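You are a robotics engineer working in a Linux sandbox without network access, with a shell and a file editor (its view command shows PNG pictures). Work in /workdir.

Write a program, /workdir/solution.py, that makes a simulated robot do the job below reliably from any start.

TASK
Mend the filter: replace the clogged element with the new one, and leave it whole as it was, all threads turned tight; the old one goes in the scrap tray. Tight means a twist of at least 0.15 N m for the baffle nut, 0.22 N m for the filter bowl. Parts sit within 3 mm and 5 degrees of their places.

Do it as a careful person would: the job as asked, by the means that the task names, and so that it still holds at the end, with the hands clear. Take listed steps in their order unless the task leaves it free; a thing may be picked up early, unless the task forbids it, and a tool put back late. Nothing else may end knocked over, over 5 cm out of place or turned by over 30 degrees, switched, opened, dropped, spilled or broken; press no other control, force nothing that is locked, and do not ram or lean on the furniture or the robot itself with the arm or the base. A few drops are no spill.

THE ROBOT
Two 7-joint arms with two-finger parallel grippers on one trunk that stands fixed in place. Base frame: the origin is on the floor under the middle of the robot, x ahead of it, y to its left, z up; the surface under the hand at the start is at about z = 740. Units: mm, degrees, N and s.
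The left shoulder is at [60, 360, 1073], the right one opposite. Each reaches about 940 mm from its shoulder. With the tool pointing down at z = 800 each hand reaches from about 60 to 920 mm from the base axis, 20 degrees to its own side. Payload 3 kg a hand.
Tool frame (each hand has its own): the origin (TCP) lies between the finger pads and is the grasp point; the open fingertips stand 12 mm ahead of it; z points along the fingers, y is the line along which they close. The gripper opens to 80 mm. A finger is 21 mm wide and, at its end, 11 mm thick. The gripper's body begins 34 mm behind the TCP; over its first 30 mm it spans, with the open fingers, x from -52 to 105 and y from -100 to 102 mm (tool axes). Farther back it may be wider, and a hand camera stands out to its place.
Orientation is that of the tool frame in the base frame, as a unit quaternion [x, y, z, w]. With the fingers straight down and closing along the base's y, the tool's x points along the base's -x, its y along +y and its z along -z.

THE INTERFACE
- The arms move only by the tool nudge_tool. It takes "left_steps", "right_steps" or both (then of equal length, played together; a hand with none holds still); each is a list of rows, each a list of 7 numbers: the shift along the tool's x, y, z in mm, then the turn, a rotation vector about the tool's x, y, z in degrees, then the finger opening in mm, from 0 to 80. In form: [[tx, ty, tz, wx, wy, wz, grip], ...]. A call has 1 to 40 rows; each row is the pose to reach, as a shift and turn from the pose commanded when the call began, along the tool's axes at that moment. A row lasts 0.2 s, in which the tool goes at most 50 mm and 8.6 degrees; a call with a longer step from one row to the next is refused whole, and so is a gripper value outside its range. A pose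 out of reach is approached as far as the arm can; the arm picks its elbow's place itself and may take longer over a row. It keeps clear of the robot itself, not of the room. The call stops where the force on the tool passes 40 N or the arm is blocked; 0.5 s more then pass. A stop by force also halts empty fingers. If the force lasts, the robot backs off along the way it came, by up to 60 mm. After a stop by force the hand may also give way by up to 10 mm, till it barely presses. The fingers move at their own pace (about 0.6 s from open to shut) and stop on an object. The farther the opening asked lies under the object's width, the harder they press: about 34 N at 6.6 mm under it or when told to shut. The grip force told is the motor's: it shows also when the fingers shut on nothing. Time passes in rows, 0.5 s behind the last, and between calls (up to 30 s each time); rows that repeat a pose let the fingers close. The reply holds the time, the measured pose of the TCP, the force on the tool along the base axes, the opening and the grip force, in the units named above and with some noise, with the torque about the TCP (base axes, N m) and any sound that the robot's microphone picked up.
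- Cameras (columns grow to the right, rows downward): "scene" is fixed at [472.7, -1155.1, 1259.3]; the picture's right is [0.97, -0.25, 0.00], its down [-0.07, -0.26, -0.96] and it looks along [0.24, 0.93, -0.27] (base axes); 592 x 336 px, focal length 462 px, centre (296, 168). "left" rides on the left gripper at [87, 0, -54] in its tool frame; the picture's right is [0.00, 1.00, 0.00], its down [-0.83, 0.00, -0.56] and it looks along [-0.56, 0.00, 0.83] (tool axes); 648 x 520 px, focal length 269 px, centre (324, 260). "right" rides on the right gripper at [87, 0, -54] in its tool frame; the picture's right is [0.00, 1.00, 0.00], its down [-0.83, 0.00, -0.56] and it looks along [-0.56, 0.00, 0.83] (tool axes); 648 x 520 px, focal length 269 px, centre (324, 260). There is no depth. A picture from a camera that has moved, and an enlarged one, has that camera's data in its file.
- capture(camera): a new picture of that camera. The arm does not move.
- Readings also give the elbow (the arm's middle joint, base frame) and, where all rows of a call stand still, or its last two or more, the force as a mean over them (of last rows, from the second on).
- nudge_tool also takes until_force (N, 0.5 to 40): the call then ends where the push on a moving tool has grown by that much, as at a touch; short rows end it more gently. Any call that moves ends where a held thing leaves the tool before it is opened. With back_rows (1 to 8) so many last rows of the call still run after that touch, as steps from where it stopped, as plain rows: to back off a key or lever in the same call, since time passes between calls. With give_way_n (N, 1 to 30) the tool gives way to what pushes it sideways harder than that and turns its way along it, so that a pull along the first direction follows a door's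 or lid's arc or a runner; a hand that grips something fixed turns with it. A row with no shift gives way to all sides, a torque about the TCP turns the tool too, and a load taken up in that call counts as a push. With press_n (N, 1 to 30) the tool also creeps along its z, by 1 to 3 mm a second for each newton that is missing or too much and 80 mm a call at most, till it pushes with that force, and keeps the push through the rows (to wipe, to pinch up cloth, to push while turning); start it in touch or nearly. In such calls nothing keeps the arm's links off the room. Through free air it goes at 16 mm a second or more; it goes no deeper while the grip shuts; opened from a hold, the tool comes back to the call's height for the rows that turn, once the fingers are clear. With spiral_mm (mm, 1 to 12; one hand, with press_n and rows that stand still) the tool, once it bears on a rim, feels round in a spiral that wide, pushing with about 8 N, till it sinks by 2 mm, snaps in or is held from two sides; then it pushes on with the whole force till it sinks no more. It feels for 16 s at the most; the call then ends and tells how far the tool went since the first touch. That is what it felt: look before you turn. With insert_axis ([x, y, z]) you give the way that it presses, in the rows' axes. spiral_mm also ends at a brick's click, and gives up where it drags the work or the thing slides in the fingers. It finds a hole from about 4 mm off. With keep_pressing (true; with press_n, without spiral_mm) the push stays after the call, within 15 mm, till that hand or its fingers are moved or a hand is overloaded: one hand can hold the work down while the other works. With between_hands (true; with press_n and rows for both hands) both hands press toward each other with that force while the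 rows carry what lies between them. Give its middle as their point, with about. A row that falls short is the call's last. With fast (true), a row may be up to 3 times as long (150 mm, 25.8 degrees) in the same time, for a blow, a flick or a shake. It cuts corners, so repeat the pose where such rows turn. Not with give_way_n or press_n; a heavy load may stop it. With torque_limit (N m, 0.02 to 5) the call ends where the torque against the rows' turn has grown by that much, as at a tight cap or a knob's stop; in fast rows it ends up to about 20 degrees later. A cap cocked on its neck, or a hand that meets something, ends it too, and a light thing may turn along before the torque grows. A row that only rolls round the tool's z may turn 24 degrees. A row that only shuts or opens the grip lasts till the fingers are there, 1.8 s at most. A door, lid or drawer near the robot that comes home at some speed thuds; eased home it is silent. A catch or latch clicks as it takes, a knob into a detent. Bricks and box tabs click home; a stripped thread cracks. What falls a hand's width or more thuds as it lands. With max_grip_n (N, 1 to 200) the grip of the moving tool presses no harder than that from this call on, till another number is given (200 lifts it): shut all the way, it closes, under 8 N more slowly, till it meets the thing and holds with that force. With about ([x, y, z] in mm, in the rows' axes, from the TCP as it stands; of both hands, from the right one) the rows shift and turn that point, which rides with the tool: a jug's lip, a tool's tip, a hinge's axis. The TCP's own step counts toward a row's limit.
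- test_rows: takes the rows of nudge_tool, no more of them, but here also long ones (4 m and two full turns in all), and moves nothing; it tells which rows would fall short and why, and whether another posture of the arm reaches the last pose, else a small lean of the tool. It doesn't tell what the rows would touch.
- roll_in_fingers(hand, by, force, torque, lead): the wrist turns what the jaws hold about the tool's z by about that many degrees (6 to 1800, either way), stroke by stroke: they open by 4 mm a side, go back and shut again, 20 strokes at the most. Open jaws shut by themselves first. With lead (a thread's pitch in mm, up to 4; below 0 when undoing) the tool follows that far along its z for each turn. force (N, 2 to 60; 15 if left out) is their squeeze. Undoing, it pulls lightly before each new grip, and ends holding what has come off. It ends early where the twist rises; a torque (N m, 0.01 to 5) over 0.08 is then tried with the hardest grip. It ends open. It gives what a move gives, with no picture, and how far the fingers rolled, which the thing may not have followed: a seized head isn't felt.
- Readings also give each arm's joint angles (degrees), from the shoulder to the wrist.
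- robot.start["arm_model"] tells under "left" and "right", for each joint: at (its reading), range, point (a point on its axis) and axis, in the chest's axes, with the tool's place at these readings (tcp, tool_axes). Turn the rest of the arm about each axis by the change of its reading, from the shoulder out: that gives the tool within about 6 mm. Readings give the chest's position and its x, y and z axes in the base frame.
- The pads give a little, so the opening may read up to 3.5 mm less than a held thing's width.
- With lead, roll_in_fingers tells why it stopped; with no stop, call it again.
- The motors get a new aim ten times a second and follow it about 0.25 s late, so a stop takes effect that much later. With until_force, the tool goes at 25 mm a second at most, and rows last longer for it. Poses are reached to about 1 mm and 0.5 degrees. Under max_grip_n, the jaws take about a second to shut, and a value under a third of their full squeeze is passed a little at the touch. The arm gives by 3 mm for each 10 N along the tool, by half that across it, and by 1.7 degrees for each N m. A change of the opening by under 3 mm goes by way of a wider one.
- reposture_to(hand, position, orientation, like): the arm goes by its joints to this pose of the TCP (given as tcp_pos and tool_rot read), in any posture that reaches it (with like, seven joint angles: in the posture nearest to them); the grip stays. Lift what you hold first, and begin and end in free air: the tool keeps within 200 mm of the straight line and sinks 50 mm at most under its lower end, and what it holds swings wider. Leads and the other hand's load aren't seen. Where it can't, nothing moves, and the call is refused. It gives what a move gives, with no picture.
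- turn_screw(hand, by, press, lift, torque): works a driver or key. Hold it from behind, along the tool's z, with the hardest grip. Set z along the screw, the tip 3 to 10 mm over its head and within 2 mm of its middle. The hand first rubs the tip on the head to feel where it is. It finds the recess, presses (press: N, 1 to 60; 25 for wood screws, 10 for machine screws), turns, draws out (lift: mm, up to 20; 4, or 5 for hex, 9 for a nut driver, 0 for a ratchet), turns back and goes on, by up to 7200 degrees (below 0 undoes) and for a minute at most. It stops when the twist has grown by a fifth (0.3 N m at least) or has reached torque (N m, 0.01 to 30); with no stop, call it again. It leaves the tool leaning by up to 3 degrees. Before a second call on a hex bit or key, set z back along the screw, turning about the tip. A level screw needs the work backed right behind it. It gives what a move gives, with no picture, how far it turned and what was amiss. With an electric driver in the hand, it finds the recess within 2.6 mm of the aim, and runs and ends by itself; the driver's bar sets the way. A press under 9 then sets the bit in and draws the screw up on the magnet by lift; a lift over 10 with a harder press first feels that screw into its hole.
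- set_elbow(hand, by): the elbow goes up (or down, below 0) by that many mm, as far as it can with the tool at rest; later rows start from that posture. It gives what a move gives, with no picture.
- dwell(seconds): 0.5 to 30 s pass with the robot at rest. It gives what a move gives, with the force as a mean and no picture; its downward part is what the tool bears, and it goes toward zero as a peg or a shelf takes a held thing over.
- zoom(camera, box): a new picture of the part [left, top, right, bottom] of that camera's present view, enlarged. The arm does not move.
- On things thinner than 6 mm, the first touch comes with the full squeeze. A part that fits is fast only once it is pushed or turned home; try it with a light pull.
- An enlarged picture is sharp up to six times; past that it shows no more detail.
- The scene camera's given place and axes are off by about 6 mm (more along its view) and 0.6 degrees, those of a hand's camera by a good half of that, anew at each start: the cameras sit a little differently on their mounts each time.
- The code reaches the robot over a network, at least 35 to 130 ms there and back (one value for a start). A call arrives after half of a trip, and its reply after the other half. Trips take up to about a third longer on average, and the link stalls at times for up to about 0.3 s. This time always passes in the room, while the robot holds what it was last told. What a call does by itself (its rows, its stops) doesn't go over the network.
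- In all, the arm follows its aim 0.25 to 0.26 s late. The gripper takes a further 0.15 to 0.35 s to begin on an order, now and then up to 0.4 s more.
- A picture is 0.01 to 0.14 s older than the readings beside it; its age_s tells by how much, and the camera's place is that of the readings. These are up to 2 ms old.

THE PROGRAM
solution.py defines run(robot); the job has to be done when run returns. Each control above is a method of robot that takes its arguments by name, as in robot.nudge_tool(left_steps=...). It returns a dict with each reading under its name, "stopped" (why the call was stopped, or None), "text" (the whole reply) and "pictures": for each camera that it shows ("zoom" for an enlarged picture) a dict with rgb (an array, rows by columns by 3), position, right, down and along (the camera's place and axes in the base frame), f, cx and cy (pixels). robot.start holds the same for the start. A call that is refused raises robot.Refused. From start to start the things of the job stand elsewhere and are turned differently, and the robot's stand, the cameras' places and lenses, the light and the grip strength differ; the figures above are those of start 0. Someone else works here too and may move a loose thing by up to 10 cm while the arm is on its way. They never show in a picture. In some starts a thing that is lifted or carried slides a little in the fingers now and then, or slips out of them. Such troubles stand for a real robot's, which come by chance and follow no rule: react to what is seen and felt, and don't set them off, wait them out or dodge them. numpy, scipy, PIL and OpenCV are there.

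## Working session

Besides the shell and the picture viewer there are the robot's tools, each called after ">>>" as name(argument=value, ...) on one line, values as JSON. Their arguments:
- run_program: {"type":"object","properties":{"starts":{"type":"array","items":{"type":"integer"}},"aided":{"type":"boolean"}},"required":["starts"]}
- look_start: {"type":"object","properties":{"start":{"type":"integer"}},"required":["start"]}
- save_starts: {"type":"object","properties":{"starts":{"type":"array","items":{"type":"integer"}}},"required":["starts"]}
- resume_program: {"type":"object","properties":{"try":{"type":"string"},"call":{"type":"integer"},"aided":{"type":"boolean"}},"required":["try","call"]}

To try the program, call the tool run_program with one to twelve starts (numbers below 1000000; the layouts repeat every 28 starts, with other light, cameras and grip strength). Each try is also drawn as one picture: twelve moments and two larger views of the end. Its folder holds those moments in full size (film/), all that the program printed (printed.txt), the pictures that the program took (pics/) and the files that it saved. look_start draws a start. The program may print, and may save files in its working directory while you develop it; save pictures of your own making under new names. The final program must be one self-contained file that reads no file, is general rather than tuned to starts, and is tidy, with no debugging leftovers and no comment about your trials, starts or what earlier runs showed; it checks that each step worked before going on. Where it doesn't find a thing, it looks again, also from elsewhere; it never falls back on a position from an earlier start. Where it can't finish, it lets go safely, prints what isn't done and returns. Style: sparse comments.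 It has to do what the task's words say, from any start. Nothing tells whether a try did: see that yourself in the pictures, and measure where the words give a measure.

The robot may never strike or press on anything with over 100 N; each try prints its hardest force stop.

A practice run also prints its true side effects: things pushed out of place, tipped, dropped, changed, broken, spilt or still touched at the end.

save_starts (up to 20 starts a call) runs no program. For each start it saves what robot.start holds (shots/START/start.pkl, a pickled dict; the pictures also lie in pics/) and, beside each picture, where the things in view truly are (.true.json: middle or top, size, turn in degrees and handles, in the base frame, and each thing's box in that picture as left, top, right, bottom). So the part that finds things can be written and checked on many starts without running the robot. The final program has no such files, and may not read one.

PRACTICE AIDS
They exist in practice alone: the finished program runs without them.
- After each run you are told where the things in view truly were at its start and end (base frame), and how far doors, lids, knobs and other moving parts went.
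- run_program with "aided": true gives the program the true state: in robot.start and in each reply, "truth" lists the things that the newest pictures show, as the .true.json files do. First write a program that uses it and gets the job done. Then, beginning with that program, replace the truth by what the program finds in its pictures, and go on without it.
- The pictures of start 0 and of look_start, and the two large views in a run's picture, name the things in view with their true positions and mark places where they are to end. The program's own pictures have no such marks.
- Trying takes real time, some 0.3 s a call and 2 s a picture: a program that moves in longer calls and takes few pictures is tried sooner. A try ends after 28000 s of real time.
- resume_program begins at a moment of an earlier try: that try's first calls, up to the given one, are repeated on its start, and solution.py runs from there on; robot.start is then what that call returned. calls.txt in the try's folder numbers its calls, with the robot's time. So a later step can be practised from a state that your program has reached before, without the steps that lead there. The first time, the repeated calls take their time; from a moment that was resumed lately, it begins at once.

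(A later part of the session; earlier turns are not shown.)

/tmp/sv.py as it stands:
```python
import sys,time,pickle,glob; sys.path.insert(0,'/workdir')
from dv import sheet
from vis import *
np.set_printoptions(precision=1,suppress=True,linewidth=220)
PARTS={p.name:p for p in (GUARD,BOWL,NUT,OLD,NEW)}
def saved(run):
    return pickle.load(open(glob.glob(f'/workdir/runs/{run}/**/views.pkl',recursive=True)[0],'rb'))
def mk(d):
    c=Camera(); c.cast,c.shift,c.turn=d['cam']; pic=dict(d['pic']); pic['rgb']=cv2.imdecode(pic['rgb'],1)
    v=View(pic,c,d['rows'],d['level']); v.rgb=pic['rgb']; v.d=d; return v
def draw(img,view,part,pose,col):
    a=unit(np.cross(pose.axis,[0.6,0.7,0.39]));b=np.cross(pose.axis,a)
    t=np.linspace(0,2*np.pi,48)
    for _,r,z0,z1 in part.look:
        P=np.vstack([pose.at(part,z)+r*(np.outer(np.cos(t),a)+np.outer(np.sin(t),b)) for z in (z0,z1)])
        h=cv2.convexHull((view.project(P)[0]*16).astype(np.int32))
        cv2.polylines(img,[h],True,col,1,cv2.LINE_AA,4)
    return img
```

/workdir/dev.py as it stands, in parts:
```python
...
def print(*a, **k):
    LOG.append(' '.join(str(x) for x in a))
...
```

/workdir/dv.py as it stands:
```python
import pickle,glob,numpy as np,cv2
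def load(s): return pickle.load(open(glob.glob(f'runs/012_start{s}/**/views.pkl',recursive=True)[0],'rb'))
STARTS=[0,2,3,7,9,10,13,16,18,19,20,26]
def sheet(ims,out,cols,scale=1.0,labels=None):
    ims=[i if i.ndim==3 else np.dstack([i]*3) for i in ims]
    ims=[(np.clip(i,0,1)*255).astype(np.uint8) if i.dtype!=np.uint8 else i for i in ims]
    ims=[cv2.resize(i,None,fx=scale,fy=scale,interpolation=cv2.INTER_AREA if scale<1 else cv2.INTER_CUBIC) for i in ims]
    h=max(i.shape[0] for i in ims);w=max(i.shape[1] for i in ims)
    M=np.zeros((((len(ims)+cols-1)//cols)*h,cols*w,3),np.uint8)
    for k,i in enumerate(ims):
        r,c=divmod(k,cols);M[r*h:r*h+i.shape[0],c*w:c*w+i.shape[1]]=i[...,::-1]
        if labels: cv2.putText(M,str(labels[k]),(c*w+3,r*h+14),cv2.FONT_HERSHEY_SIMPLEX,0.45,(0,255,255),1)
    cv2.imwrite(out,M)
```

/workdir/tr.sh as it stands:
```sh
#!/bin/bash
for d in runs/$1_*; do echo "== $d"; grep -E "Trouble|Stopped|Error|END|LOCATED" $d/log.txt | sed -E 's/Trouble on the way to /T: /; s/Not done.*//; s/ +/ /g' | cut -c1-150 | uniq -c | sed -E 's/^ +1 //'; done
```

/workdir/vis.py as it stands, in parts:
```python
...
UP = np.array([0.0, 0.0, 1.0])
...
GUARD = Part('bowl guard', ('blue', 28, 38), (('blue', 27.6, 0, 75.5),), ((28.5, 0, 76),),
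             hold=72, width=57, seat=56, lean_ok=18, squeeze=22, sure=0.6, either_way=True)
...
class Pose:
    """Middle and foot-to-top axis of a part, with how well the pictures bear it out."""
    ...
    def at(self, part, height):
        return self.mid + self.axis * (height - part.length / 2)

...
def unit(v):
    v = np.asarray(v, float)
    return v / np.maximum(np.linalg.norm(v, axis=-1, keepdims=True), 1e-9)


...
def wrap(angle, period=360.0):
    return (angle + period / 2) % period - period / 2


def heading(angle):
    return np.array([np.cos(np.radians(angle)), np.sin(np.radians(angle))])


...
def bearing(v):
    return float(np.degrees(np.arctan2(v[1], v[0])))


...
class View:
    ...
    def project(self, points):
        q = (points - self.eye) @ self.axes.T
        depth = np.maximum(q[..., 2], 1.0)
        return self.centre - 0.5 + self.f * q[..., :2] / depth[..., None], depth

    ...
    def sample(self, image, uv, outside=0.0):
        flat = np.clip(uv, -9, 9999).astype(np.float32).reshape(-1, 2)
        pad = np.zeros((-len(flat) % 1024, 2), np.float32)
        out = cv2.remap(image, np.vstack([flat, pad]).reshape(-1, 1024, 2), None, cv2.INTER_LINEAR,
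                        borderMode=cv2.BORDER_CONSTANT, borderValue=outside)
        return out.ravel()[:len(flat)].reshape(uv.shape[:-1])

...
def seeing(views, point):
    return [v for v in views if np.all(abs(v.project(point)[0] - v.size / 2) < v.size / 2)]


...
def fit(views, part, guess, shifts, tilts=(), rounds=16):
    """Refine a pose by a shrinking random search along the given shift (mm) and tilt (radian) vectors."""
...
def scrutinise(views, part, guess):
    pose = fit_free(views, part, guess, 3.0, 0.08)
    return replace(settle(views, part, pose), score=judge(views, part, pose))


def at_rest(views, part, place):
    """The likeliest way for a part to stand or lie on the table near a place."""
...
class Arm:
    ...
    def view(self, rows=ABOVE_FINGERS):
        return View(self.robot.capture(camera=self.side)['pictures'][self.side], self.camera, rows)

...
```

```bash
cd /workdir; ./tr.sh 025 | sed -E 's/ axis \[[^]]*\]//' | cut -c1-135
```

```text
== runs/025_start0
T: take off the bowl guard: the bowl guard slipped from the fingers.
 t148 LOCATED bowl guard [ 657.9 -408.7 778. ] t72 s0.88 T[658, -409, 778] t108 y167
T: take off the bowl guard: something is in the way.
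 t183 LOCATED bowl guard [ 658.3 -410.7 777.8] t68 s0.87 T[660, -411, 779] t109 y166
T: take off the bowl guard: something is in the way.
 t218 LOCATED bowl guard [ 660.6 -413.4 780. ] t68 s0.87 T[661, -413, 779] t111 y165
T: take off the bowl guard: something is in the way.
 t253 LOCATED bowl guard [ 661.4 -412.3 779.8] t70 s0.89 T[662, -413, 779] t110 y165
T: take off the bowl guard: something is in the way.
 t288 LOCATED bowl guard [ 661.5 -411.7 780. ] t71 s0.88 T[661, -413, 779] t111 y165
T: take off the bowl guard: something is in the way.
 t324 LOCATED bowl guard [ 660.7 -413.4 778.9] t71 s0.88 T[661, -413, 779] t111 y165
T: take off the bowl guard: something is in the way.
 t359 LOCATED bowl guard [ 661.5 -412.5 778.9] t68 s0.88 T[661, -413, 779] t111 y165
T: take off the bowl guard: something is in the way.
Stopped: 8 tries to take off the bowl guard failed. 
END t 385.6 cpu 50.878550934
== runs/025_start1
T: take off the baffle nut: the baffle nut slipped from the fingers.
 t467 LOCATED baffle nut [ 592.6 -168.8 749.5] t0 s1.00 T[593, -169, 749] t0 y-83
T: put the clogged element in the scrap tray: the clogged element slipped from the fingers.
 t546 LOCATED clogged element [824.8 104.1 753.5] t90 s0.88 T[824, 104, 756] t90 y-42
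T: fit the filter bowl: the filter bowl slipped from the fingers.
 t1005 LOCATED filter bowl [691.2 133.5 764. ] t90 s0.85 T[689, 133, 764] t90 y-69
T: fit the filter bowl: the filter bowl is not where it was.
 t1056 LOCATED filter bowl [685.1 -3.3 764. ] t90 s0.79 T[686, -4, 764] t90 y-91
T: fit the bowl guard: the bowl guard slipped from the fingers.
 t1296 LOCATED bowl guard [ 686.5 -220.7 768.5] t90 s0.99 T[687, -220, 769] t90 y85
T: fit the bowl guard: the bowl guard did not snap in as it was.
 t1397 LOCATED bowl guard [729.9 -88.7 834. ] t0 s0.70 T[731, -90, 834] t180 y88
T: fit the bowl guard: the bowl guard did not snap in as it was.
 t1440 LOCATED bowl guard [730.8 -90. 833.1] t0 s0.71 T[731, -90, 834] t180 y94
T: fit the bowl guard: the bowl guard did not snap in as it was.
 t1482 LOCATED bowl guard [731.1 -89. 835.8] t0 s0.69 T[730, -90, 834] t180 y91
T: fit the bowl guard: the bowl guard slipped from the fingers.
 t1513 LOCATED bowl guard [730. -89.7 835.2] t0 s0.69 T[730, -90, 834] t180 y91
T: fit the bowl guard: the bowl guard did not snap in as it was.
 t1555 LOCATED bowl guard [732. -93.3 834.6] t0 s0.69 T[731, -90, 834] t180 y92
T: fit the bowl guard: the bowl guard did not snap in as it was.
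 t1600 LOCATED bowl guard [729.5 -89.5 835.2] t0 s0.68 T[729, -90, 834] t180 y89
T: fit the bowl guard: the bowl guard did not snap in as it was.
Stopped: 8 tries to fit the bowl guard failed. 
END t 1652.8 cpu 104.08312716
== runs/025_start10
T: take off the filter bowl: the filter bowl slipped from the fingers.
 t249 LOCATED filter bowl [684.3 28.2 791. ] t0 s0.90 T[684, 28, 791] t0 y-63
T: take off the baffle nut: the baffle nut slipped from the fingers.
 t815 LOCATED baffle nut [ 785.9 -189.1 753.8] t108 s0.57 T[787, -190, 753] t108 y95
T: take off the baffle nut: something is in the way.
 t1136 LOCATED baffle nut [ 785.4 -189. 753.8] t108 s0.58 T[787, -190, 753] t108 y95
T: take off the baffle nut: the baffle nut is not where it was.
 t1165 LOCATED baffle nut [ 789. -188.7 753.8] t108 s0.59 T[787, -190, 753] t108 y95
T: take off the baffle nut: something is in the way.
 t1199 LOCATED baffle nut [ 789.8 -189.5 753.8] t108 s0.60 T[787, -190, 753] t108 y95
T: take off the baffle nut: the baffle nut is not where it was.
 t1412 LOCATED baffle nut [ 784. -189.9 753.8] t108 s0.58 T[787, -190, 753] t108 y95
T: take off the baffle nut: something is in the way.
 t1448 LOCATED baffle nut [ 786.9 -190.2 753.8] t108 s0.60 T[787, -190, 753] t108 y95
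T: take off the baffle nut: the baffle nut is not where it was.
 t1477 LOCATED baffle nut [ 787.9 -189.7 753.8] t108 s0.57 T[787, -190, 753] t108 y95
T: take off the baffle nut: the baffle nut is not where it was.
Stopped: 8 tries to take off the baffle nut failed. 
END t 1498.0 cpu 465.804566695
== runs/025_start101
T: take off the bowl guard: the bowl guard slipped from the fingers.
 t111 LOCATED bowl guard [729.9 9.7 832.7] t0 s0.78 T[730, 10, 835] t0 y-90
T: take off the filter bowl: the filter bowl slipped from the fingers.
 t287 LOCATED filter bowl [731.1 8.8 853.1] t0 s0.92 T[730, 10, 854] t0 y-31
T: take off the baffle nut: the baffle nut slipped from the fingers.
 t573 LOCATED baffle nut [634.5 -16.7 749.5] t180 s0.93 T[635, -17, 749] t180 y-107
T: take off the baffle nut: the baffle nut is not where it was.
 t624 LOCATED baffle nut [599.4 -48.7 753.8] t108 s0.83 T[597, -47, 753] t108 y-90
T: put the clogged element in the scrap tray: the clogged element slipped from the fingers.
 t721 LOCATED clogged element [589.7 -55.2 758. ] t0 s0.89 T[590, -54, 758] t0 y-114
T: fit the new element: the new element slipped from the fingers.
 t849 LOCATED new element [ 770.4 -197.8 758. ] t0 s0.88 T[770, -197, 758] t0 y-37
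T: fit the baffle nut: no grip on the baffle nut suits its place.
 t992 LOCATED baffle nut [757.7 176.6 749.5] t0 s0.99 T[757, 175, 749] t0 y-4
T: fit the baffle nut: no grip on the baffle nut suits its place.
 t1097 LOCATED baffle nut [759.8 174.6 749.5] t0 s1.00 T[758, 174, 749] t0 y22
T: fit the baffle nut: no grip on the baffle nut suits its place.
 t1197 LOCATED baffle nut [762.7 175.4 749.5] t0 s1.00 T[761, 174, 749] t0 y14
T: fit the baffle nut: no grip on the baffle nut suits its place.
 t1297 LOCATED baffle nut [761.2 175.2 749.5] t0 s1.00 T[760, 174, 749] t0 y8
T: fit the baffle nut: no grip on the baffle nut suits its place.
 t1396 LOCATED baffle nut [760.7 176.7 749.5] t0 s0.99 T[760, 175, 749] t0 y8
T: fit the baffle nut: no grip on the baffle nut suits its place.
 t1496 LOCATED baffle nut [758.2 173. 749.5] t0 s0.99 T[758, 172, 749] t0 y7
T: fit the baffle nut: no grip on the baffle nut suits its place.
 t1596 LOCATED baffle nut [760.9 172.6 749.5] t0 s0.99 T[759, 172, 749] t0 y23
T: fit the baffle nut: no grip on the baffle nut suits its place.
Stopped: 8 tries to fit the baffle nut failed. 
END t 1689.7 cpu 158.539858801
== runs/025_start11
T: take off the bowl guard: the bowl guard slipped from the fingers.
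 t125 LOCATED bowl guard [ 722.4 -253.2 768.5] t90 s0.94 T[723, -252, 769] t90 y179
T: take off the bowl guard: something is in the way.
 t152 LOCATED bowl guard [ 718.2 -253.1 768.5] t90 s0.99 T[719, -253, 769] t90 y179
T: take off the bowl guard: something is in the way.
 t182 LOCATED bowl guard [ 715.8 -254.6 768.5] t90 s0.98 T[716, -253, 768] t90 y180
T: take off the bowl guard: something is in the way.
 t211 LOCATED bowl guard [ 717.2 -255.2 768.5] t90 s0.99 T[717, -254, 768] t90 y180
Stopped: there is no way to reach a part or its place. 
END t 223.1 cpu 34.243446118
== runs/025_start16
T: take off the bowl guard: the bowl guard slipped from the fingers.
 t118 LOCATED bowl guard [573.4 88.7 768.5] t90 s0.71 T[573, 87, 768] t91 y-82
T: take off the filter bowl: the filter bowl slipped from the fingers.
 t360 LOCATED filter bowl [ 750.2 -349. 764. ] t90 s0.93 T[752, -348, 764] t90 y-12
T: take off the filter bowl: something is in the way.
 t401 LOCATED filter bowl [ 751.9 -349.7 764. ] t90 s0.95 T[752, -349, 764] t90 y-12
T: take off the filter bowl: something is in the way.
 t442 LOCATED filter bowl [ 750.3 -349.1 764. ] t90 s0.90 T[751, -349, 764] t90 y-12
T: take off the filter bowl: something is in the way.
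 t484 LOCATED filter bowl [ 751.1 -349.4 764. ] t90 s0.90 T[751, -349, 764] t90 y-12
T: take off the filter bowl: something is in the way.
 t525 LOCATED filter bowl [ 751.8 -349.4 764. ] t90 s0.90 T[751, -349, 764] t89 y-11
T: take off the filter bowl: something is in the way.
 t570 LOCATED filter bowl [ 750.9 -349.3 764. ] t90 s0.92 T[751, -349, 764] t89 y-12
T: take off the filter bowl: the right arm did not arrive (out of reach).
 t609 LOCATED filter bowl [ 752. -349. 764.] t90 s0.91 T[751, -349, 764] t89 y-12
T: take off the filter bowl: something is in the way.
Stopped: 8 tries to take off the filter bowl failed. 
END t 641.4 cpu 132.391589819
== runs/025_start2
T: take off the bowl guard: the bowl guard slipped from the fingers.
 t108 LOCATED bowl guard [729.1 -39.7 834.7] t0 s0.80 T[730, -40, 835] t0 y-90
T: take off the filter bowl: the filter bowl slipped from the fingers.
 t283 LOCATED filter bowl [761.2 74.1 764. ] t90 s0.83 T[762, 74, 764] t90 y-129
T: put the clogged element in the scrap tray: the left arm did not arrive (INJECTED SLIP).
 t616 LOCATED clogged element [588.4 22.1 758. ] t0 s0.80 T[590, 23, 758] t0 y-66
T: fit the baffle nut: the baffle nut slipped from the fingers.
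 t734 LOCATED baffle nut [664.1 -72.6 749.5] t0 s0.90 T[664, -72, 749] t0 y-113
T: fit the filter bowl: the filter bowl slipped from the fingers.
 t1090 LOCATED filter bowl [641.5 148. 764. ] t90 s0.96 T[641, 148, 764] t90 y49
T: fit the filter bowl: the right arm did not arrive (out of reach).
 t1129 LOCATED filter bowl [640.3 146.6 764. ] t90 s0.93 T[641, 148, 764] t90 y49
T: fit the bowl guard: the bowl guard slipped from the fingers.
 t1365 LOCATED bowl guard [ 725.7 -259.2 768.5] t90 s0.77 T[726, -259, 769] t90 y-147
T: fit the bowl guard: something is in the way.
 t1390 LOCATED bowl guard [ 727.7 -257.9 768.5] t90 s0.98 T[729, -258, 769] t90 y-147
T: fit the bowl guard: something is in the way.
 t1416 LOCATED bowl guard [ 728.4 -257.2 768.5] t90 s0.98 T[729, -258, 769] t90 y-147
T: fit the bowl guard: something is in the way.
 t1443 LOCATED bowl guard [ 732.1 -258.3 768.5] t90 s1.00 T[732, -259, 768] t90 y-146
T: fit the bowl guard: something is in the way.
 t1470 LOCATED bowl guard [ 732.2 -259.1 768.5] t90 s1.00 T[733, -259, 768] t90 y-146
Stopped: there is no way to reach a part or its place. 
END t 1482.5 cpu 108.778859945
== runs/025_start27
T: take off the filter bowl: the filter bowl slipped from the fingers.
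 t247 LOCATED filter bowl [671.9 54.7 791. ] t0 s0.81 T[670, 53, 791] t0 y-70
T: fit the filter bowl: the filter bowl slipped from the fingers.
 t1084 LOCATED filter bowl [789.4 -2.4 764. ] t90 s0.79 T[787, -2, 764] t90 y-82
T: fit the filter bowl: the filter bowl is not where it was.
 t1119 LOCATED filter bowl [790.4 -1.9 764. ] t90 s0.82 T[787, -2, 764] t90 y-82
T: fit the filter bowl: something is in the way.
 t1156 LOCATED filter bowl [788.2 -2.3 764. ] t90 s0.82 T[787, -2, 764] t90 y-82
T: fit the filter bowl: something is in the way.
 t1194 LOCATED filter bowl [789.3 -2.2 764. ] t90 s0.84 T[787, -2, 764] t90 y-82
T: fit the filter bowl: the filter bowl is not where it was.
 t1230 LOCATED filter bowl [789.5 -1.8 764. ] t90 s0.81 T[787, -2, 764] t90 y-82
T: fit the filter bowl: something is in the way.
 t1269 LOCATED filter bowl [788.7 -2.3 764. ] t90 s0.84 T[787, -2, 764] t90 y-82
T: fit the filter bowl: the filter bowl is not where it was.
 t1303 LOCATED filter bowl [789. -2.9 764. ] t90 s0.82 T[787, -2, 764] t90 y-82
T: fit the filter bowl: the filter bowl is not where it was.
Stopped: 8 tries to fit the filter bowl failed. 
END t 1333.8 cpu 242.084335732
== runs/025_start4
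T: take off the baffle nut: the baffle nut slipped from the fingers.
 t461 LOCATED baffle nut [ 596.3 -155.6 749.5] t0 s1.00 T[596, -156, 749] t0 y-82
T: fit the new element: the new element slipped from the fingers.
 t570 LOCATED new element [ 793.9 -115.1 758. ] t0 s0.94 T[793, -115, 758] t0 y-144
 t1098 LOCATED clogged element [833.3 98.6 758. ] t0 s0.81 T[830, 100, 762] t0 y-89
END t 1108.4 cpu 43.745002051
== runs/025_start6
T: take off the bowl guard: the bowl guard slipped from the fingers.
Stopped: the bowl guard was not found. 
END t 190.6 cpu 24.691118123
== runs/025_start7
T: take off the bowl guard: the right arm did not arrive (INJECTED SLIP).
 t123 LOCATED bowl guard [ 699.7 -151.9 778. ] t0 s0.93 T[700, -153, 778] t0 y-90
T: fit the new element: the new element slipped from the fingers.
 t597 LOCATED new element [ 909.9 -142. 753.5] t90 s0.96 T[911, -142, 752] t90 y-26
Stopped: there is no way to reach a part or its place. 
END t 610.3 cpu 34.687974469
== runs/025_start9
T: take off the bowl guard: the bowl guard slipped from the fingers.
 t115 LOCATED bowl guard [661.9 64.1 778. ] t0 s0.91 T[663, 63, 778] t0 y-89
T: take off the filter bowl: the filter bowl slipped from the fingers.
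 t333 LOCATED filter bowl [ 629.6 -331.9 764. ] t90 s0.89 T[630, -332, 764] t90 y-52
T: take off the filter bowl: something is in the way.
 t371 LOCATED filter bowl [ 632.6 -337.3 764. ] t90 s0.93 T[632, -338, 763] t90 y-52
T: take off the filter bowl: something is in the way.
 t410 LOCATED filter bowl [ 630.4 -339.6 764. ] t90 s0.96 T[630, -340, 763] t90 y-52
T: take off the filter bowl: something is in the way.
 t450 LOCATED filter bowl [ 626.9 -342. 764. ] t90 s0.92 T[628, -342, 763] t90 y-52
T: take off the filter bowl: something is in the way.
 t490 LOCATED filter bowl [ 622.5 -347.2 764. ] t90 s0.91 T[623, -346, 763] t90 y-52
T: take off the baffle nut: the baffle nut slipped from the fingers.
 t747 LOCATED baffle nut [ 620. -154.7 749.5] t0 s1.00 T[621, -156, 749] t0 y-95
T: fit the new element: the new element slipped from the fingers.
 t861 LOCATED new element [731. -90.4 824. ] t0 s0.60 T[730, -90, 824] t0 y-157
T: fit the baffle nut: the baffle nut slipped from the fingers.
 t948 LOCATED baffle nut [764.4 -5. 749.5] t180 s0.73 T[764, -6, 749] t180 y108
T: fit the baffle nut: something is in the way.
 t995 LOCATED baffle nut [764.5 -5.6 749.5] t180 s0.74 T[764, -6, 749] t180 y108
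T: fit the baffle nut: something is in the way.
 t1042 LOCATED baffle nut [764. -6.2 749.5] t180 s0.74 T[764, -6, 749] t180 y108
T: fit the baffle nut: something is in the way.
 t1089 LOCATED baffle nut [765. -5.3 749.5] t180 s0.75 T[764, -6, 749] t180 y108
T: fit the baffle nut: something is in the way.
 t1138 LOCATED baffle nut [763.3 -5.9 749.5] t180 s0.73 T[764, -6, 749] t180 y108
T: fit the baffle nut: something is in the way.
 t1186 LOCATED baffle nut [765.2 -4.1 749.5] t180 s0.73 T[764, -6, 749] t180 y108
T: fit the baffle nut: something is in the way.
 t1234 LOCATED baffle nut [765.3 -5.2 749.5] t180 s0.73 T[764, -6, 749] t180 y108
T: fit the baffle nut: something is in the way.
Stopped: 8 tries to fit the baffle nut failed. 
END t 1271.0 cpu 190.442277933
```

```bash
cd /workdir; f(){ grep -vE "examine|^Done|LOCATED" runs/025_start$1/log.txt | sed -n "$2" | sed -E 's/ +/ /g' | cut -c1-170; echo; }; f 11 '7,32p'; f 16 '22,44p'; f 9 '18,30p'
```

```text
Trouble on the way to take off the bowl guard: the bowl guard slipped from the fingers.
 t125 #75 plan bowl guard right [ 722. -287.2 768.5] yaw 89 [ -0.4 -35. ] -> [ 688. -152. 768.5] LYING
 t134 confirm bowl guard [ 722.4 -253.2 768.5] -> [ 723.3 -252.6 768.5] t90 s0.92 T[723, -252, 769] t90 y179 turn -1
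 t137 r [723.0, -273.4, 785.3] w79.8 F[0, 0, 1] row 4: touch 
Trouble on the way to take off the bowl guard: something is in the way.
 test: right hand would fall short: row 5, 6, 7 (row 5: joint 7 at its end (1 is at the shoulder); short by 1.0 mm and 57.0 deg
 test: right hand would fall short: row 5, 6, 7 (row 5: joint 7 at its end (1 is at the shoulder); short by 1.0 mm and 57.0 deg
 test: right hand would fall short: row 5, 6, 7 (row 5: joint 7 at its end (1 is at the shoulder); short by 1.0 mm and 57.0 deg
 test: right hand would fall short: row 5, 6, 7 (row 5: joint 7 at its end (1 is at the shoulder); short by 1.0 mm and 57.0 deg
 test: right hand would fall short: row 5, 6, 7 (row 5: joint 7 at its end (1 is at the shoulder); short by 1.0 mm and 57.0 deg
 test: right hand would fall short: row 5, 6, 7 (row 5: joint 7 at its end (1 is at the shoulder); short by 1.0 mm and 57.0 deg
 test: right hand would fall short: row 6, 7, 8 (row 6: joint 7 at its end (1 is at the shoulder); short by 0.0 mm and 51.0 deg
 t152 #100 plan bowl guard right [ 718.3 -287.1 768.5] yaw 90 [ 0.1 -35. ] -> [ 688. -152. 768.5] LYING
 t163 confirm bowl guard [ 718.2 -253.1 768.5] -> [ 718. -253.7 768.5] t90 s0.99 T[719, -253, 769] t90 y179 turn -1
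 t166 r [717.6, -275.8, 784.8] w79.8 F[0, 0, 0] row 4: touch 
Trouble on the way to take off the bowl guard: something is in the way.
 test: right hand would fall short: row 5, 6, 7 (row 5: joint 7 at its end (1 is at the shoulder); short by 1.0 mm and 57.0 deg
 test: right hand would fall short: row 5, 6, 7 (row 5: joint 7 at its end (1 is at the shoulder); short by 1.0 mm and 57.0 deg
 test: right hand would fall short: row 5, 6, 7 (row 5: joint 7 at its end (1 is at the shoulder); short by 2.0 mm and 56.0 deg
 test: right hand would fall short: row 5, 6, 7 (row 5: joint 7 at its end (1 is at the shoulder); short by 1.0 mm and 57.0 deg
 test: right hand would fall short: row 5, 6, 7 (row 5: joint 7 at its end (1 is at the shoulder); short by 1.0 mm and 57.0 deg
 test: right hand would fall short: row 6, 7, 8 (row 6: joint 7 at its end (1 is at the shoulder); short by 1.0 mm and 51.0 deg
 test: right hand would fall short: row 6, 7, 8 (row 6: joint 7 at its end (1 is at the shoulder); short by 1.0 mm and 51.0 deg
 test: right hand would fall short: row 5, 6, 7 (row 5: joint 2, 7 at its end (1 is at the shoulder); short by 2.0 mm and 62.0 
 test: right hand would fall short: row 5, 6, 7 (row 5: joint 7 at its end (1 is at the shoulder); short by 1.0 mm and 62.0 deg
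 test: right hand would fall short: row 5, 6, 7 (row 5: joint 7 at its end (1 is at the shoulder); short by 1.0 mm and 61.0 deg

 t360 #146 plan filter bowl right [ 745.8 -368.5 764. ] yaw 77 [-10.9 -48.8] -> [ 794. -268. 764.] LYING
 t382 confirm filter bowl [ 750.2 -349. 764. ] -> [ 749.8 -347.9 764. ] t90 s0.79 T[752, -348, 764] t90 y-12 
 t385 r [751.0, -342.1, 786.6] w68.8 F[0, 0, 0] row 3: touch 
Trouble on the way to take off the filter bowl: something is in the way.
 test: right hand would fall short: row 6, 7, 8 (row 6: joint 7 at its end (1 is at the shoulder); short by 1.0 mm and 60.0 deg
 test: right hand would fall short: row 6, 7, 8 (row 6: joint 7 at its end (1 is at the shoulder); short by 1.0 mm and 59.0 deg
 test: right hand would fall short: row 6, 7, 8 (row 6: joint 7 at its end (1 is at the shoulder); short by 1.0 mm and 63.0 deg
 t401 #168 plan filter bowl right [ 747.3 -369.2 764. ] yaw 77 [-11.4 -48.7] -> [ 794. -268. 764.] LYING
 t423 confirm filter bowl [ 751.9 -349.7 764. ] -> [ 750.9 -347.1 764. ] t90 s0.82 T[752, -349, 764] t90 y-12 
 t426 r [753.0, -340.5, 785.1] w68.4 F[0, 0, 1] row 3: touch 
Trouble on the way to take off the filter bowl: something is in the way.
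 test: right hand would fall short: row 6, 7, 8 (row 6: joint 7 at its end (1 is at the shoulder); short by 1.0 mm and 60.0 deg
 test: right hand would fall short: row 6, 7, 8 (row 6: joint 7 at its end (1 is at the shoulder); short by 1.0 mm and 63.0 deg
 test: right hand would fall short: row 6, 7, 8 (row 6: joint 7 at its end (1 is at the shoulder); short by 1.0 mm and 59.0 deg
 test: right hand would fall short: row 6, 7, 8 (row 6: joint 7 at its end (1 is at the shoulder); short by 1.0 mm and 59.0 deg
 t442 #191 plan filter bowl right [ 746. -368.6 764. ] yaw 77 [-11. -48.8] -> [ 794. -268. 764.] LYING
 t465 confirm filter bowl [ 750.3 -349.1 764. ] -> [ 751.5 -348.6 764. ] t90 s0.83 T[751, -349, 764] t90 y-12 
 t468 r [754.8, -341.2, 786.5] w68.5 F[0, 0, 0] row 3: touch 
Trouble on the way to take off the filter bowl: something is in the way.
 test: right hand would fall short: row 6, 7, 8 (row 6: joint 7 at its end (1 is at the shoulder); short by 1.0 mm and 62.0 deg
 test: right hand would fall short: row 6, 7, 8 (row 6: joint 7 at its end (1 is at the shoulder); short by 2.0 mm and 63.0 deg
 test: right hand would fall short: row 6, 7, 8 (row 6: joint 7 at its end (1 is at the shoulder); short by 1.0 mm and 59.0 deg
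 test: right hand would fall short: row 6, 7, 8 (row 6: joint 7 at its end (1 is at the shoulder); short by 1.0 mm and 59.0 deg

 t272 r [681.0, -292.4, 940.9] w0.1 F[0, 0, 0] INJECTED SLIP 
Trouble on the way to take off the filter bowl: the filter bowl slipped from the fingers.
 t333 #143 plan filter bowl right [ 613.9 -344.3 764. ] yaw 38 [-31.4 -24.8] -> [ 680. -292. 764.] LYING
 t353 confirm filter bowl [ 629.6 -331.9 764. ] -> [ 630.7 -332.6 764. ] t90 s0.64 T[630, -332, 764] t90 y-52 
 t356 r [627.6, -337.1, 779.8] w69.1 F[0, 0, 0] row 4: touch 
Trouble on the way to take off the filter bowl: something is in the way.
 t371 #161 plan filter bowl right [ 616.9 -349.6 764. ] yaw 38 [-39.4 -30.8] -> [ 680. -292. 764.] LYING
 t393 confirm filter bowl [ 632.6 -337.3 764. ] -> [ 633.4 -337.8 764. ] t90 s0.62 T[632, -338, 763] t90 y-52 
 t395 r [637.2, -334.2, 785.1] w69.1 F[0, 0, 0] row 3: touch 
Trouble on the way to take off the filter bowl: something is in the way.
 t410 #179 plan filter bowl right [ 614.6 -351.8 764. ] yaw 38 [-39.5 -30.6] -> [ 680. -292. 764.] LYING
 t432 confirm filter bowl [ 630.4 -339.6 764. ] -> [ 629.5 -340. 764. ] t90 s0.76 T[630, -340, 763] t90 y-52 
 t435 r [633.1, -335.9, 785.2] w69.2 F[0, 0, 0] row 2: touch 
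```

```bash
cd /tmp; cat > t22.py <<'EOF'
from sv import *
ims=[];labs=[]
for run,name in (('025_start27','filter bowl'),('025_start9','baffle nut'),('025_start10','baffle nut'),('025_start0','bowl guard'),('025_start7','new element'),('025_start16','filter bowl')):
    S=[d for d in saved(run) if d['tag']=='examine '+name and d['level'] is None and name in d['truth']]
    for d in S[-3:-1]:
        v=mk(d); c=np.array(d['truth'][name]['centre']); uv,_=v.project(c); u,w=np.clip(uv,110,[648-110,520-110]).astype(int)
        ims.append(cv2.resize(v.rgb[w-110:w+110,u-110:u+110,::-1],(330,330),interpolation=cv2.INTER_CUBIC)); cv2.putText(ims[-1],run[4:],(4,16),0,0.6,(0,255,255),1)
cv2.imwrite('/tmp/o.png',np.vstack([np.hstack(ims[i:i+4]) for i in (0,4,8)]))
EOF
python3 t22.py; cd /workdir;  f(){ grep -vE "examine|^Done|LOCATED|test:" runs/025_start$1/log.txt | tail -n $2 | head -n $3 | sed -E 's/ +/ /g' | cut -c1-150; echo; }; f 27 29 11; f 9 14 9; f 10 27 9; f 0 14 8;  grep "test:" runs/025_start7/log.txt | tail -3
```

```text
 t907 confirm filter bowl [663.2 63.6 791. ] -> [663.5 63.9 791. ] t0 s0.97 T[663, 64, 791] t0 y-71 
 t915 deliver [730.8 -90.7 867.2] yaw 90 [0. 0.3]
 t922 r [692.2, -4.4, 955.0] w0.1 F[0, 0, 0] INJECTED SLIP 
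Trouble on the way to fit the filter bowl: the filter bowl slipped from the fingers.
 t1084 #381 plan filter bowl right [809.2 0.1 764. ] yaw 7 [14.9 1.9] -> [666. 64. 764.] LYING
 t1107 confirm filter bowl [789.4 -2.4 764. ] -> [788.8 -2. 764. ] t90 s0.28 T[787, -2, 764] t90 y-82 
Trouble on the way to fit the filter bowl: the filter bowl is not where it was.
 t1119 #397 plan filter bowl right [810.2 0.8 764. ] yaw 188 [19.8 2.7] -> [666. 64. 764.] LYING
 t1139 r [790.0, -1.1, 826.1] w68.8 F[1, 0, 0] row 5: touch 
Trouble on the way to fit the filter bowl: something is in the way.
 t1156 #411 plan filter bowl right [808. 0.7 764. ] yaw 188 [14.8 2.2] -> [666. 64. 764.] LYING

 t1154 #488 plan baffle nut left [763.3 -5.9 757.4] yaw -75 [ 5.2 -19.3] -> [ 590. -154. 753.8] LYING
 t1165 confirm baffle nut [763.3 -5.9 749.5] -> [762.9 -2.5 749.5] t180 s0.52 T[764, -6, 749] t180 y108 
 t1167 l [759.6, 6.3, 782.3] w52.9 F[0, 0, 0] row 3: touch 
Trouble on the way to fit the baffle nut: something is in the way.
 t1202 #512 plan baffle nut left [765.2 -4.1 757.4] yaw -75 [ 5.2 -19.3] -> [ 590. -154. 753.8] LYING
 t1213 confirm baffle nut [765.2 -4.1 749.5] -> [762.5 -3.8 749.5] t180 s0.53 T[764, -6, 749] t180 y108 
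 t1216 l [759.3, 4.5, 781.6] w52.9 F[0, 0, 0] row 3: touch 
Trouble on the way to fit the baffle nut: something is in the way.
 t1250 #536 plan baffle nut left [765.3 -5.2 757.4] yaw -75 [ 5.2 -19.3] -> [ 590. -154. 753.8] LYING

Trouble on the way to take off the baffle nut: the baffle nut slipped from the fingers.
 t815 #244 plan baffle nut right [ 778. -190.9 756.8] yaw 195 [13.6 18.8] -> [ 798. -320. 753.8] LYING
 t825 confirm baffle nut [ 785.9 -189.1 753.8] -> [ 789.4 -190. 753.8] t108 s0.63 T[787, -190, 753] t108 y95 
 t829 r [780.3, -193.2, 763.6] w52.7 F[0, 0, 0] row 5: touch 
Trouble on the way to take off the baffle nut: something is in the way.
 t1136 #370 plan baffle nut right [ 777.5 -190.7 754.7] yaw 197 [-0.8 14.6] -> [ 798. -320. 753.8] LYING
 t1147 confirm baffle nut [ 785.4 -189. 753.8] -> [ 790.6 -190.1 753.8] t108 s0.34 T[787, -190, 753] t108 y95 
Trouble on the way to take off the baffle nut: the baffle nut is not where it was.
 t1165 #389 plan baffle nut right [ 781.1 -190.2 755.5] yaw 194 [ 4.6 15.9] -> [ 798. -320. 753.8] LYING

 t288 #170 plan bowl guard right [ 664.4 -443.6 791.3] yaw 93 [ 19.1 -52.9] -> [ 790. -252. 768.5] LYING
 t302 confirm bowl guard [ 661.5 -411.7 780. ] -> [ 659.9 -412.6 780. ] t71 s0.94 T[661, -413, 779] t111 y165 turn -1
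 t305 r [656.0, -428.3, 801.7] w80.2 F[0, 0, 0] row 4: touch 
Trouble on the way to take off the bowl guard: something is in the way.
 t324 #190 plan bowl guard right [ 663.3 -445.4 790.2] yaw 92 [ 18.7 -53. ] -> [ 790. -252. 768.5] LYING
 t337 confirm bowl guard [ 660.7 -413.4 778.9] -> [ 660.4 -413.4 778.9] t71 s0.93 T[661, -413, 779] t111 y165 turn -1
 t340 r [658.1, -428.9, 802.5] w80.2 F[0, 0, 0] row 4: touch 
Trouble on the way to take off the bowl guard: something is in the way.
```

View /tmp/o.png

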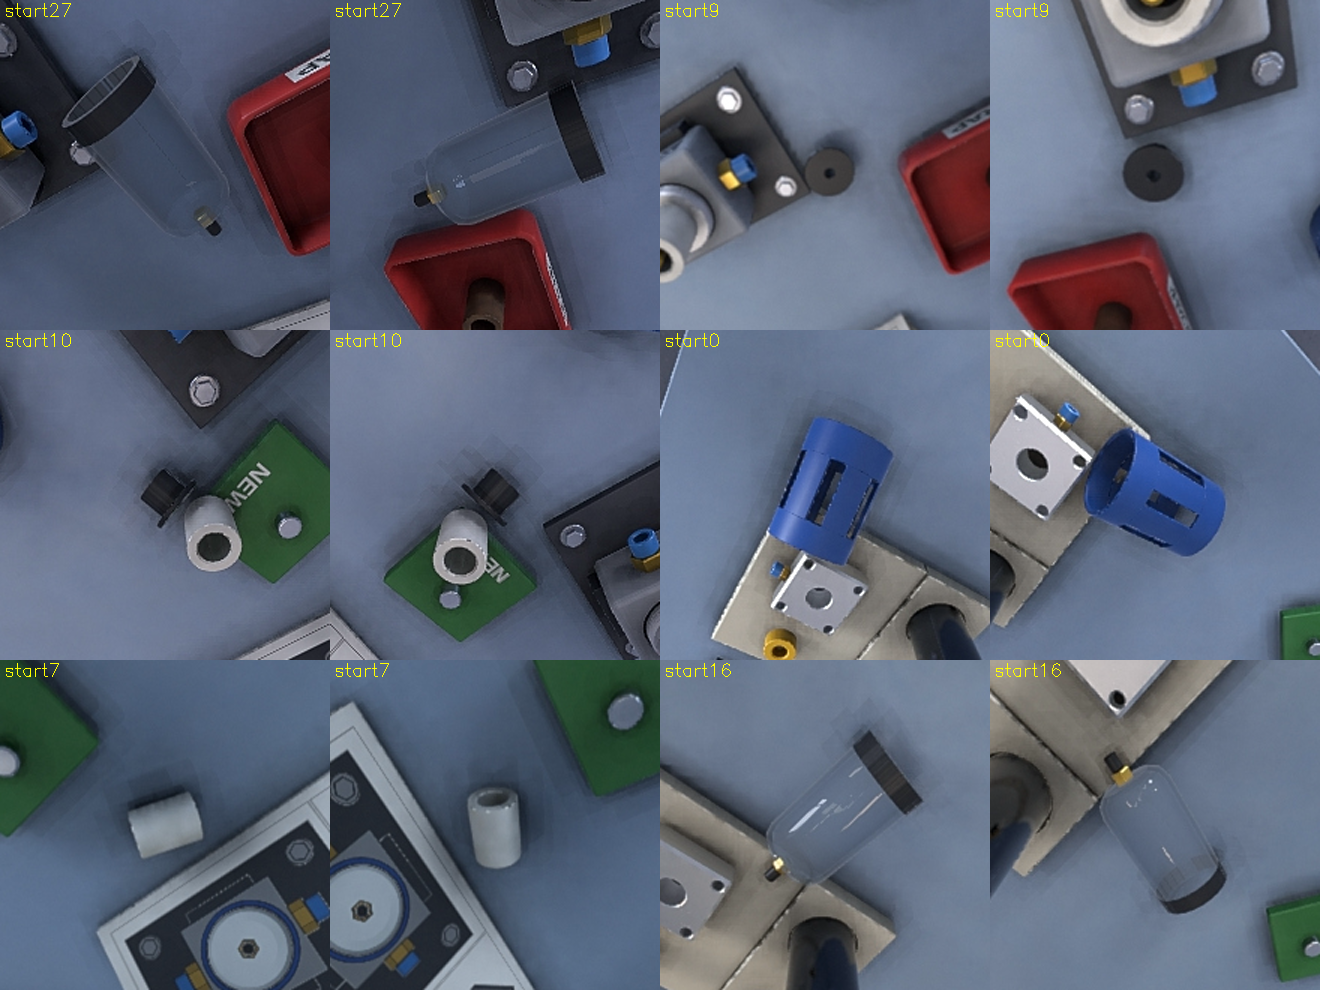

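```bash
cd /tmp; cat > t23.py <<'EOF'
from sv import *
ims=[]
for run in ('025_start1','025_start11','025_start2','023_start13'):
    S=[d for d in saved(run) if d['tag']=='examine bowl guard' and d['level'] is not None and 'bowl guard' in d['truth']]
    S=[d for d in S if d['truth']['bowl guard']['tilt']>80]
    for d in ([S[0],S[1],S[3],S[4]] if run=='025_start1' else S[:3] if run!='023_start13' else S[:2]):
        v=mk(d); t=d['truth']['bowl guard']; ims.append(cv2.resize(v.rgb[:,:,::-1],(330,264),interpolation=cv2.INTER_AREA)); cv2.putText(ims[-1],f"{run[4:]} t{t['tilt']}",(4,16),0,0.6,(0,255,255),1)
print(t)
cv2.imwrite('/tmp/o.png',np.vstack([np.hstack(ims[i:i+4]) for i in (0,4,8)]))
EOF
python3 t23.py
```

```text
{'name': 'bowl guard', 'centre': [703.0, -294.0, 769.0], 'size': [57.0, 57.0, 76.0], 'yaw': -152.0, 'tilt': 90, 'foot_top_z': [731.0, 807.0]}
```

View /tmp/o.png

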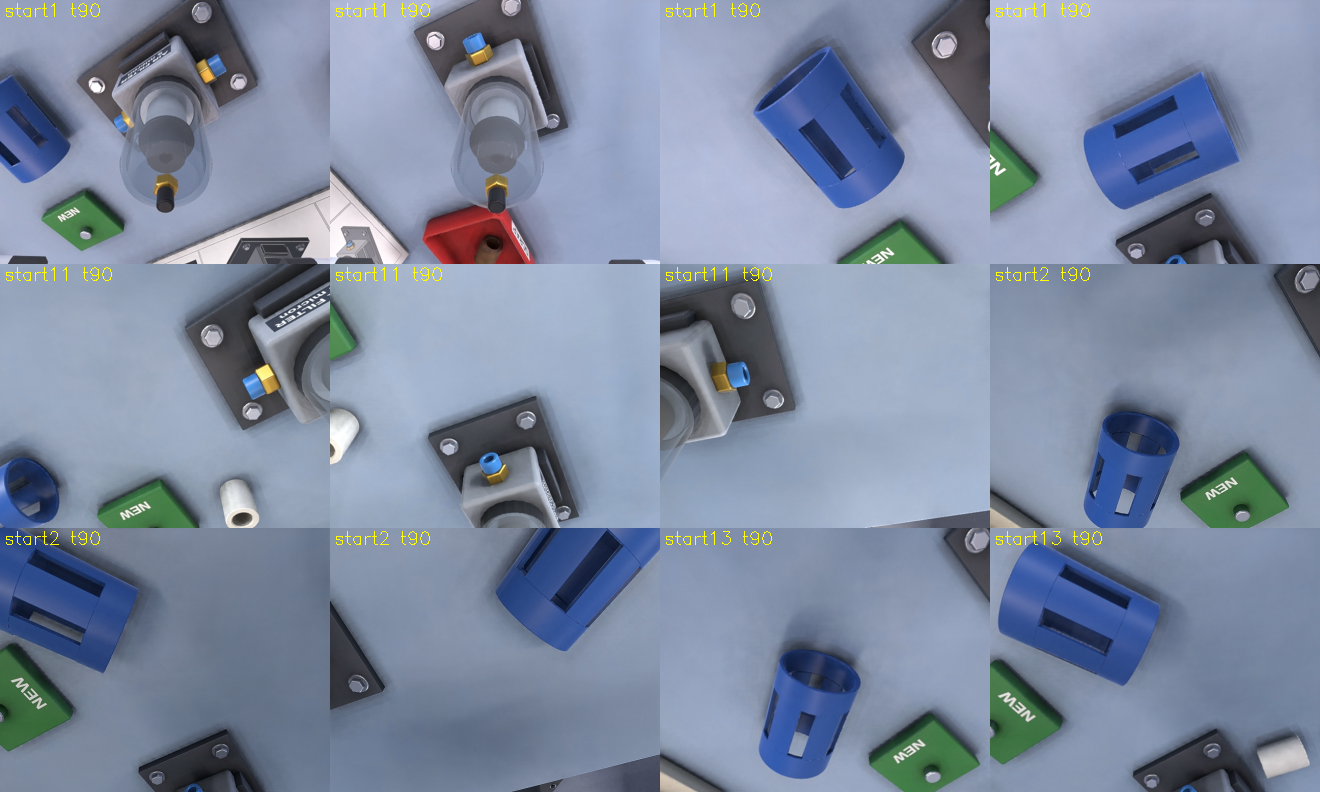

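```bash
cd /tmp; cat > t24.py <<'EOF'
from pl import *
def unwrap(views,pose):
    a=unit(np.cross(pose.axis,[0.6,0.7,0.39])); b=np.cross(pose.axis,a)
    ang=np.radians(np.arange(0,360,1.5)); n=np.outer(np.cos(ang),a)+np.outer(np.sin(ang),b)
    hs=np.arange(-4,80,0.5); P=np.array([pose.at(GUARD,h)+28*n for h in hs]); out=[]
    for v in views:
        facing=np.sum(n*unit(v.eye-P),axis=-1); uv=v.project(P)[0]
        im=cv2.remap(v.rgb,uv[...,0].astype(np.float32),uv[...,1].astype(np.float32),cv2.INTER_LINEAR)*(facing>0.2)[...,None]
        out.append(im[::-1,:,::-1].astype(np.uint8))
    return np.hstack(out)
rows=[]
for run in ('025_start2','025_start1','025_start11','023_start13','025_start9'):
    ex=[d for d in saved(run) if d['tag']=='examine bowl guard']
    done=set()
    for k in range(0,len(ex)-5,6):
        g=ex[k:k+6]; t=[d['truth']['bowl guard'] for d in g if 'bowl guard' in d['truth']]
        if not t: continue
        t=t[-1]; close=[mk(d) for d in g[1::2]]
        if t['tilt'] in done or len(seeing(close,np.array(t['centre'])))<3: continue
        done.add(t['tilt'])
        p=at_rest(close,GUARD,np.array(t['centre'])) if t['centre'][2]<790 else scrutinise(close,GUARD,Pose(np.array(t['centre']),UP))
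        im=unwrap(close,p).copy(); cv2.putText(im,f"{run[4:]} t{t['tilt']} y{t['yaw']} az{bearing(p.axis):.0f} s{p.score:.2f}",(4,16),0,0.5,(0,255,255),1); rows.append(im)
print(len(rows))
rows+=[rows[0]*0]*(len(rows)%2)
cv2.imwrite('/tmp/o.png',np.vstack([np.hstack(rows[i:i+2]) for i in range(0,len(rows),2)]))
EOF
python3 t24.py
```

```text
8
```

View /tmp/o.png

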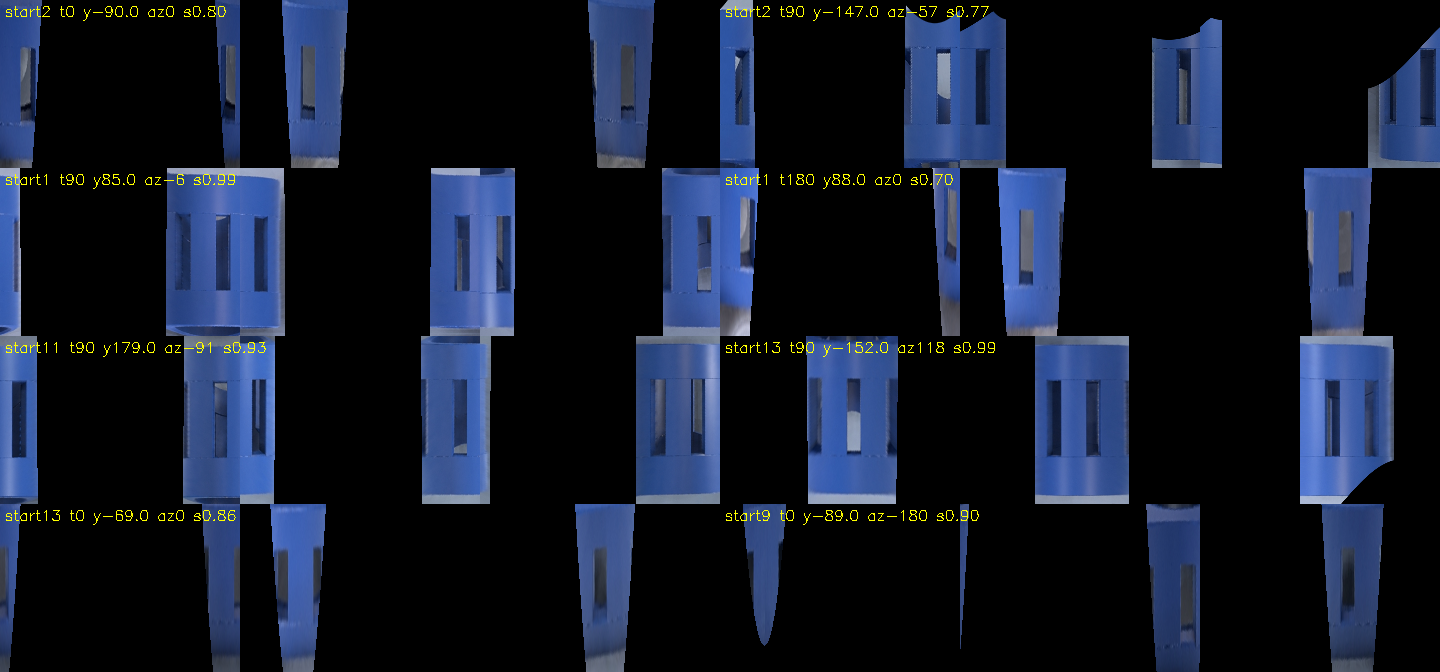

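```bash
cd /tmp; cat > t25.py <<'EOF'
from pl import *
import re,os
def stat(view,pose):
    pose=fit([view],GUARD,pose,view.axes[:2],rounds=12)if 0 else replace(pose,mid=fit([view],GUARD,pose,view.axes[:2],rounds=12).mid)
    a=unit(np.cross(pose.axis,[0.6,0.7,0.39])); n=heading(np.arange(0,360,2.0)).T@[a,np.cross(pose.axis,a)]
    out=[]
    for band,hs in ((13,np.arange(16,22.1,.5)),(63,np.arange(60,53.9,-.5))):
        P=np.array([pose.at(GUARD,h)+28*n for h in (band,*hs)])
        L=view.sample(view.light,view.project(P)[0],np.nan)
        out.append(np.tanh((L[1:]-L[0])**2/0.02).mean(0))
    w=np.maximum(np.sum(n*unit(view.eye-pose.mid-28*n),axis=1)-0.4,0)
    d=out[0]-out[1]; ok=np.isfinite(d)
    return float(np.sum((w*d)[ok])), float(np.sum((w*(out[0]+out[1]))[ok]))
for run in sorted(os.path.basename(r) for r in glob.glob('/workdir/runs/02[35]_*')):
    ex=[d for d in saved(run) if d['tag']=='examine bowl guard']
    done=set()
    for k in range(0,len(ex)-5,6):
        g=ex[k:k+6]; t=[d['truth']['bowl guard'] for d in g if 'bowl guard' in d['truth']]
        if not t: continue
        t=t[-1]; c=np.array(t['centre']); key=(t['tilt']//20,t['yaw']//20 if 20<t['tilt']<160 else 0)
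        if key in done or 5<t['tilt']<85 or 95<t['tilt']<175: continue
        close=[mk(d) for d in g[1::2]]
        if any(np.abs(v.project(c)[0]-v.size/2).max()>120 for v in close): continue
        done.add(key)
        p=at_rest(close,GUARD,c) if c[2]<790 else scrutinise(close,GUARD,Pose(c,UP))
        r=[stat(v,p) for v in close]
        print(run,f"t{t['tilt']} yaw-az {wrap(t['yaw']-bearing(p.axis)):.0f} s{p.score:.2f}",' '.join(f'{a:+.2f}/{b:.1f}' for a,b in r),'=> %+.2f'%(sum(a for a,b in r)/sum(b for a,b in r)),flush=True)
EOF
python3 t25.py
```

```text
Traceback (most recent call last):
  File "/tmp/t25.py", line 27, in <module>
    print(run,f"t{t['tilt']} yaw-az {wrap(t['yaw']-bearing(p.axis)):.0f} s{p.score:.2f}",' '.join(f'{a:+.2f}/{b:.1f}' for a,b in r),'=> %+.2f'%(sum(a for a,b in r)/sum(b for a,b in r)),flush=True)
                                                                                                                                                ~~~~~~~~~~~~~~~~~~~^~~~~~~~~~~~~~~~~~~~
ZeroDivisionError: float division by zero
```

```bash
cd /tmp; sed -i 's/sum(b for a,b in r))/(1e-9+sum(b for a,b in r)))/; s/axis=1)-0.4,0)/axis=1)-0.25,0)/' t25.py; python3 t25.py
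```

```text
023_start11 t0 yaw-az -90 s0.77 +0.34/0.7 +0.44/0.7 +0.20/0.9 => +0.43
023_start13 t0 yaw-az -69 s0.86 +0.11/0.1 +0.06/0.1 +0.06/0.3 => +0.46
023_start23 t0 yaw-az -76 s0.54 +0.26/0.6 +0.47/0.9 +0.66/1.0 => +0.56
023_start25 t0 yaw-az -90 s0.88 +0.12/0.4 -0.00/0.0 -0.01/0.3 => +0.15
023_start26 t90 yaw-az -90 s1.00 +4.04/10.8 +5.04/14.9 +5.39/13.1 => +0.37
023_start8 t90 yaw-az -91 s0.99 +4.45/11.3 +5.21/14.7 +5.90/12.4 => +0.40
025_start1 t90 yaw-az 91 s0.99 +5.27/12.6 +3.45/12.6 +3.42/11.5 => +0.33
025_start1 t180 yaw-az 88 s0.70 -0.35/1.0 -0.02/0.8 +0.12/0.7 => -0.10
025_start101 t0 yaw-az -90 s0.77 +0.06/0.8 +0.69/0.9 +0.46/0.8 => +0.47
025_start11 t90 yaw-az -90 s0.93 -1.03/13.4 -2.95/12.1 -1.43/14.8 => -0.13
025_start11 t90 yaw-az -90 s0.97 -0.68/13.7 -4.89/11.3 -2.66/15.5 => -0.20
025_start2 t0 yaw-az -90 s0.80 +0.11/0.7 +0.36/0.6 +0.40/0.9 => +0.40
025_start2 t90 yaw-az 90 s0.98 -2.08/13.4 -3.40/16.9 -2.29/12.5 => -0.18
025_start7 t0 yaw-az -90 s0.93 +0.10/0.2 +0.12/0.5 +0.09/0.2 => +0.34
025_start9 t0 yaw-az 91 s0.90 +0.00/0.0 +0.16/0.5 +0.14/0.4 => +0.35
```

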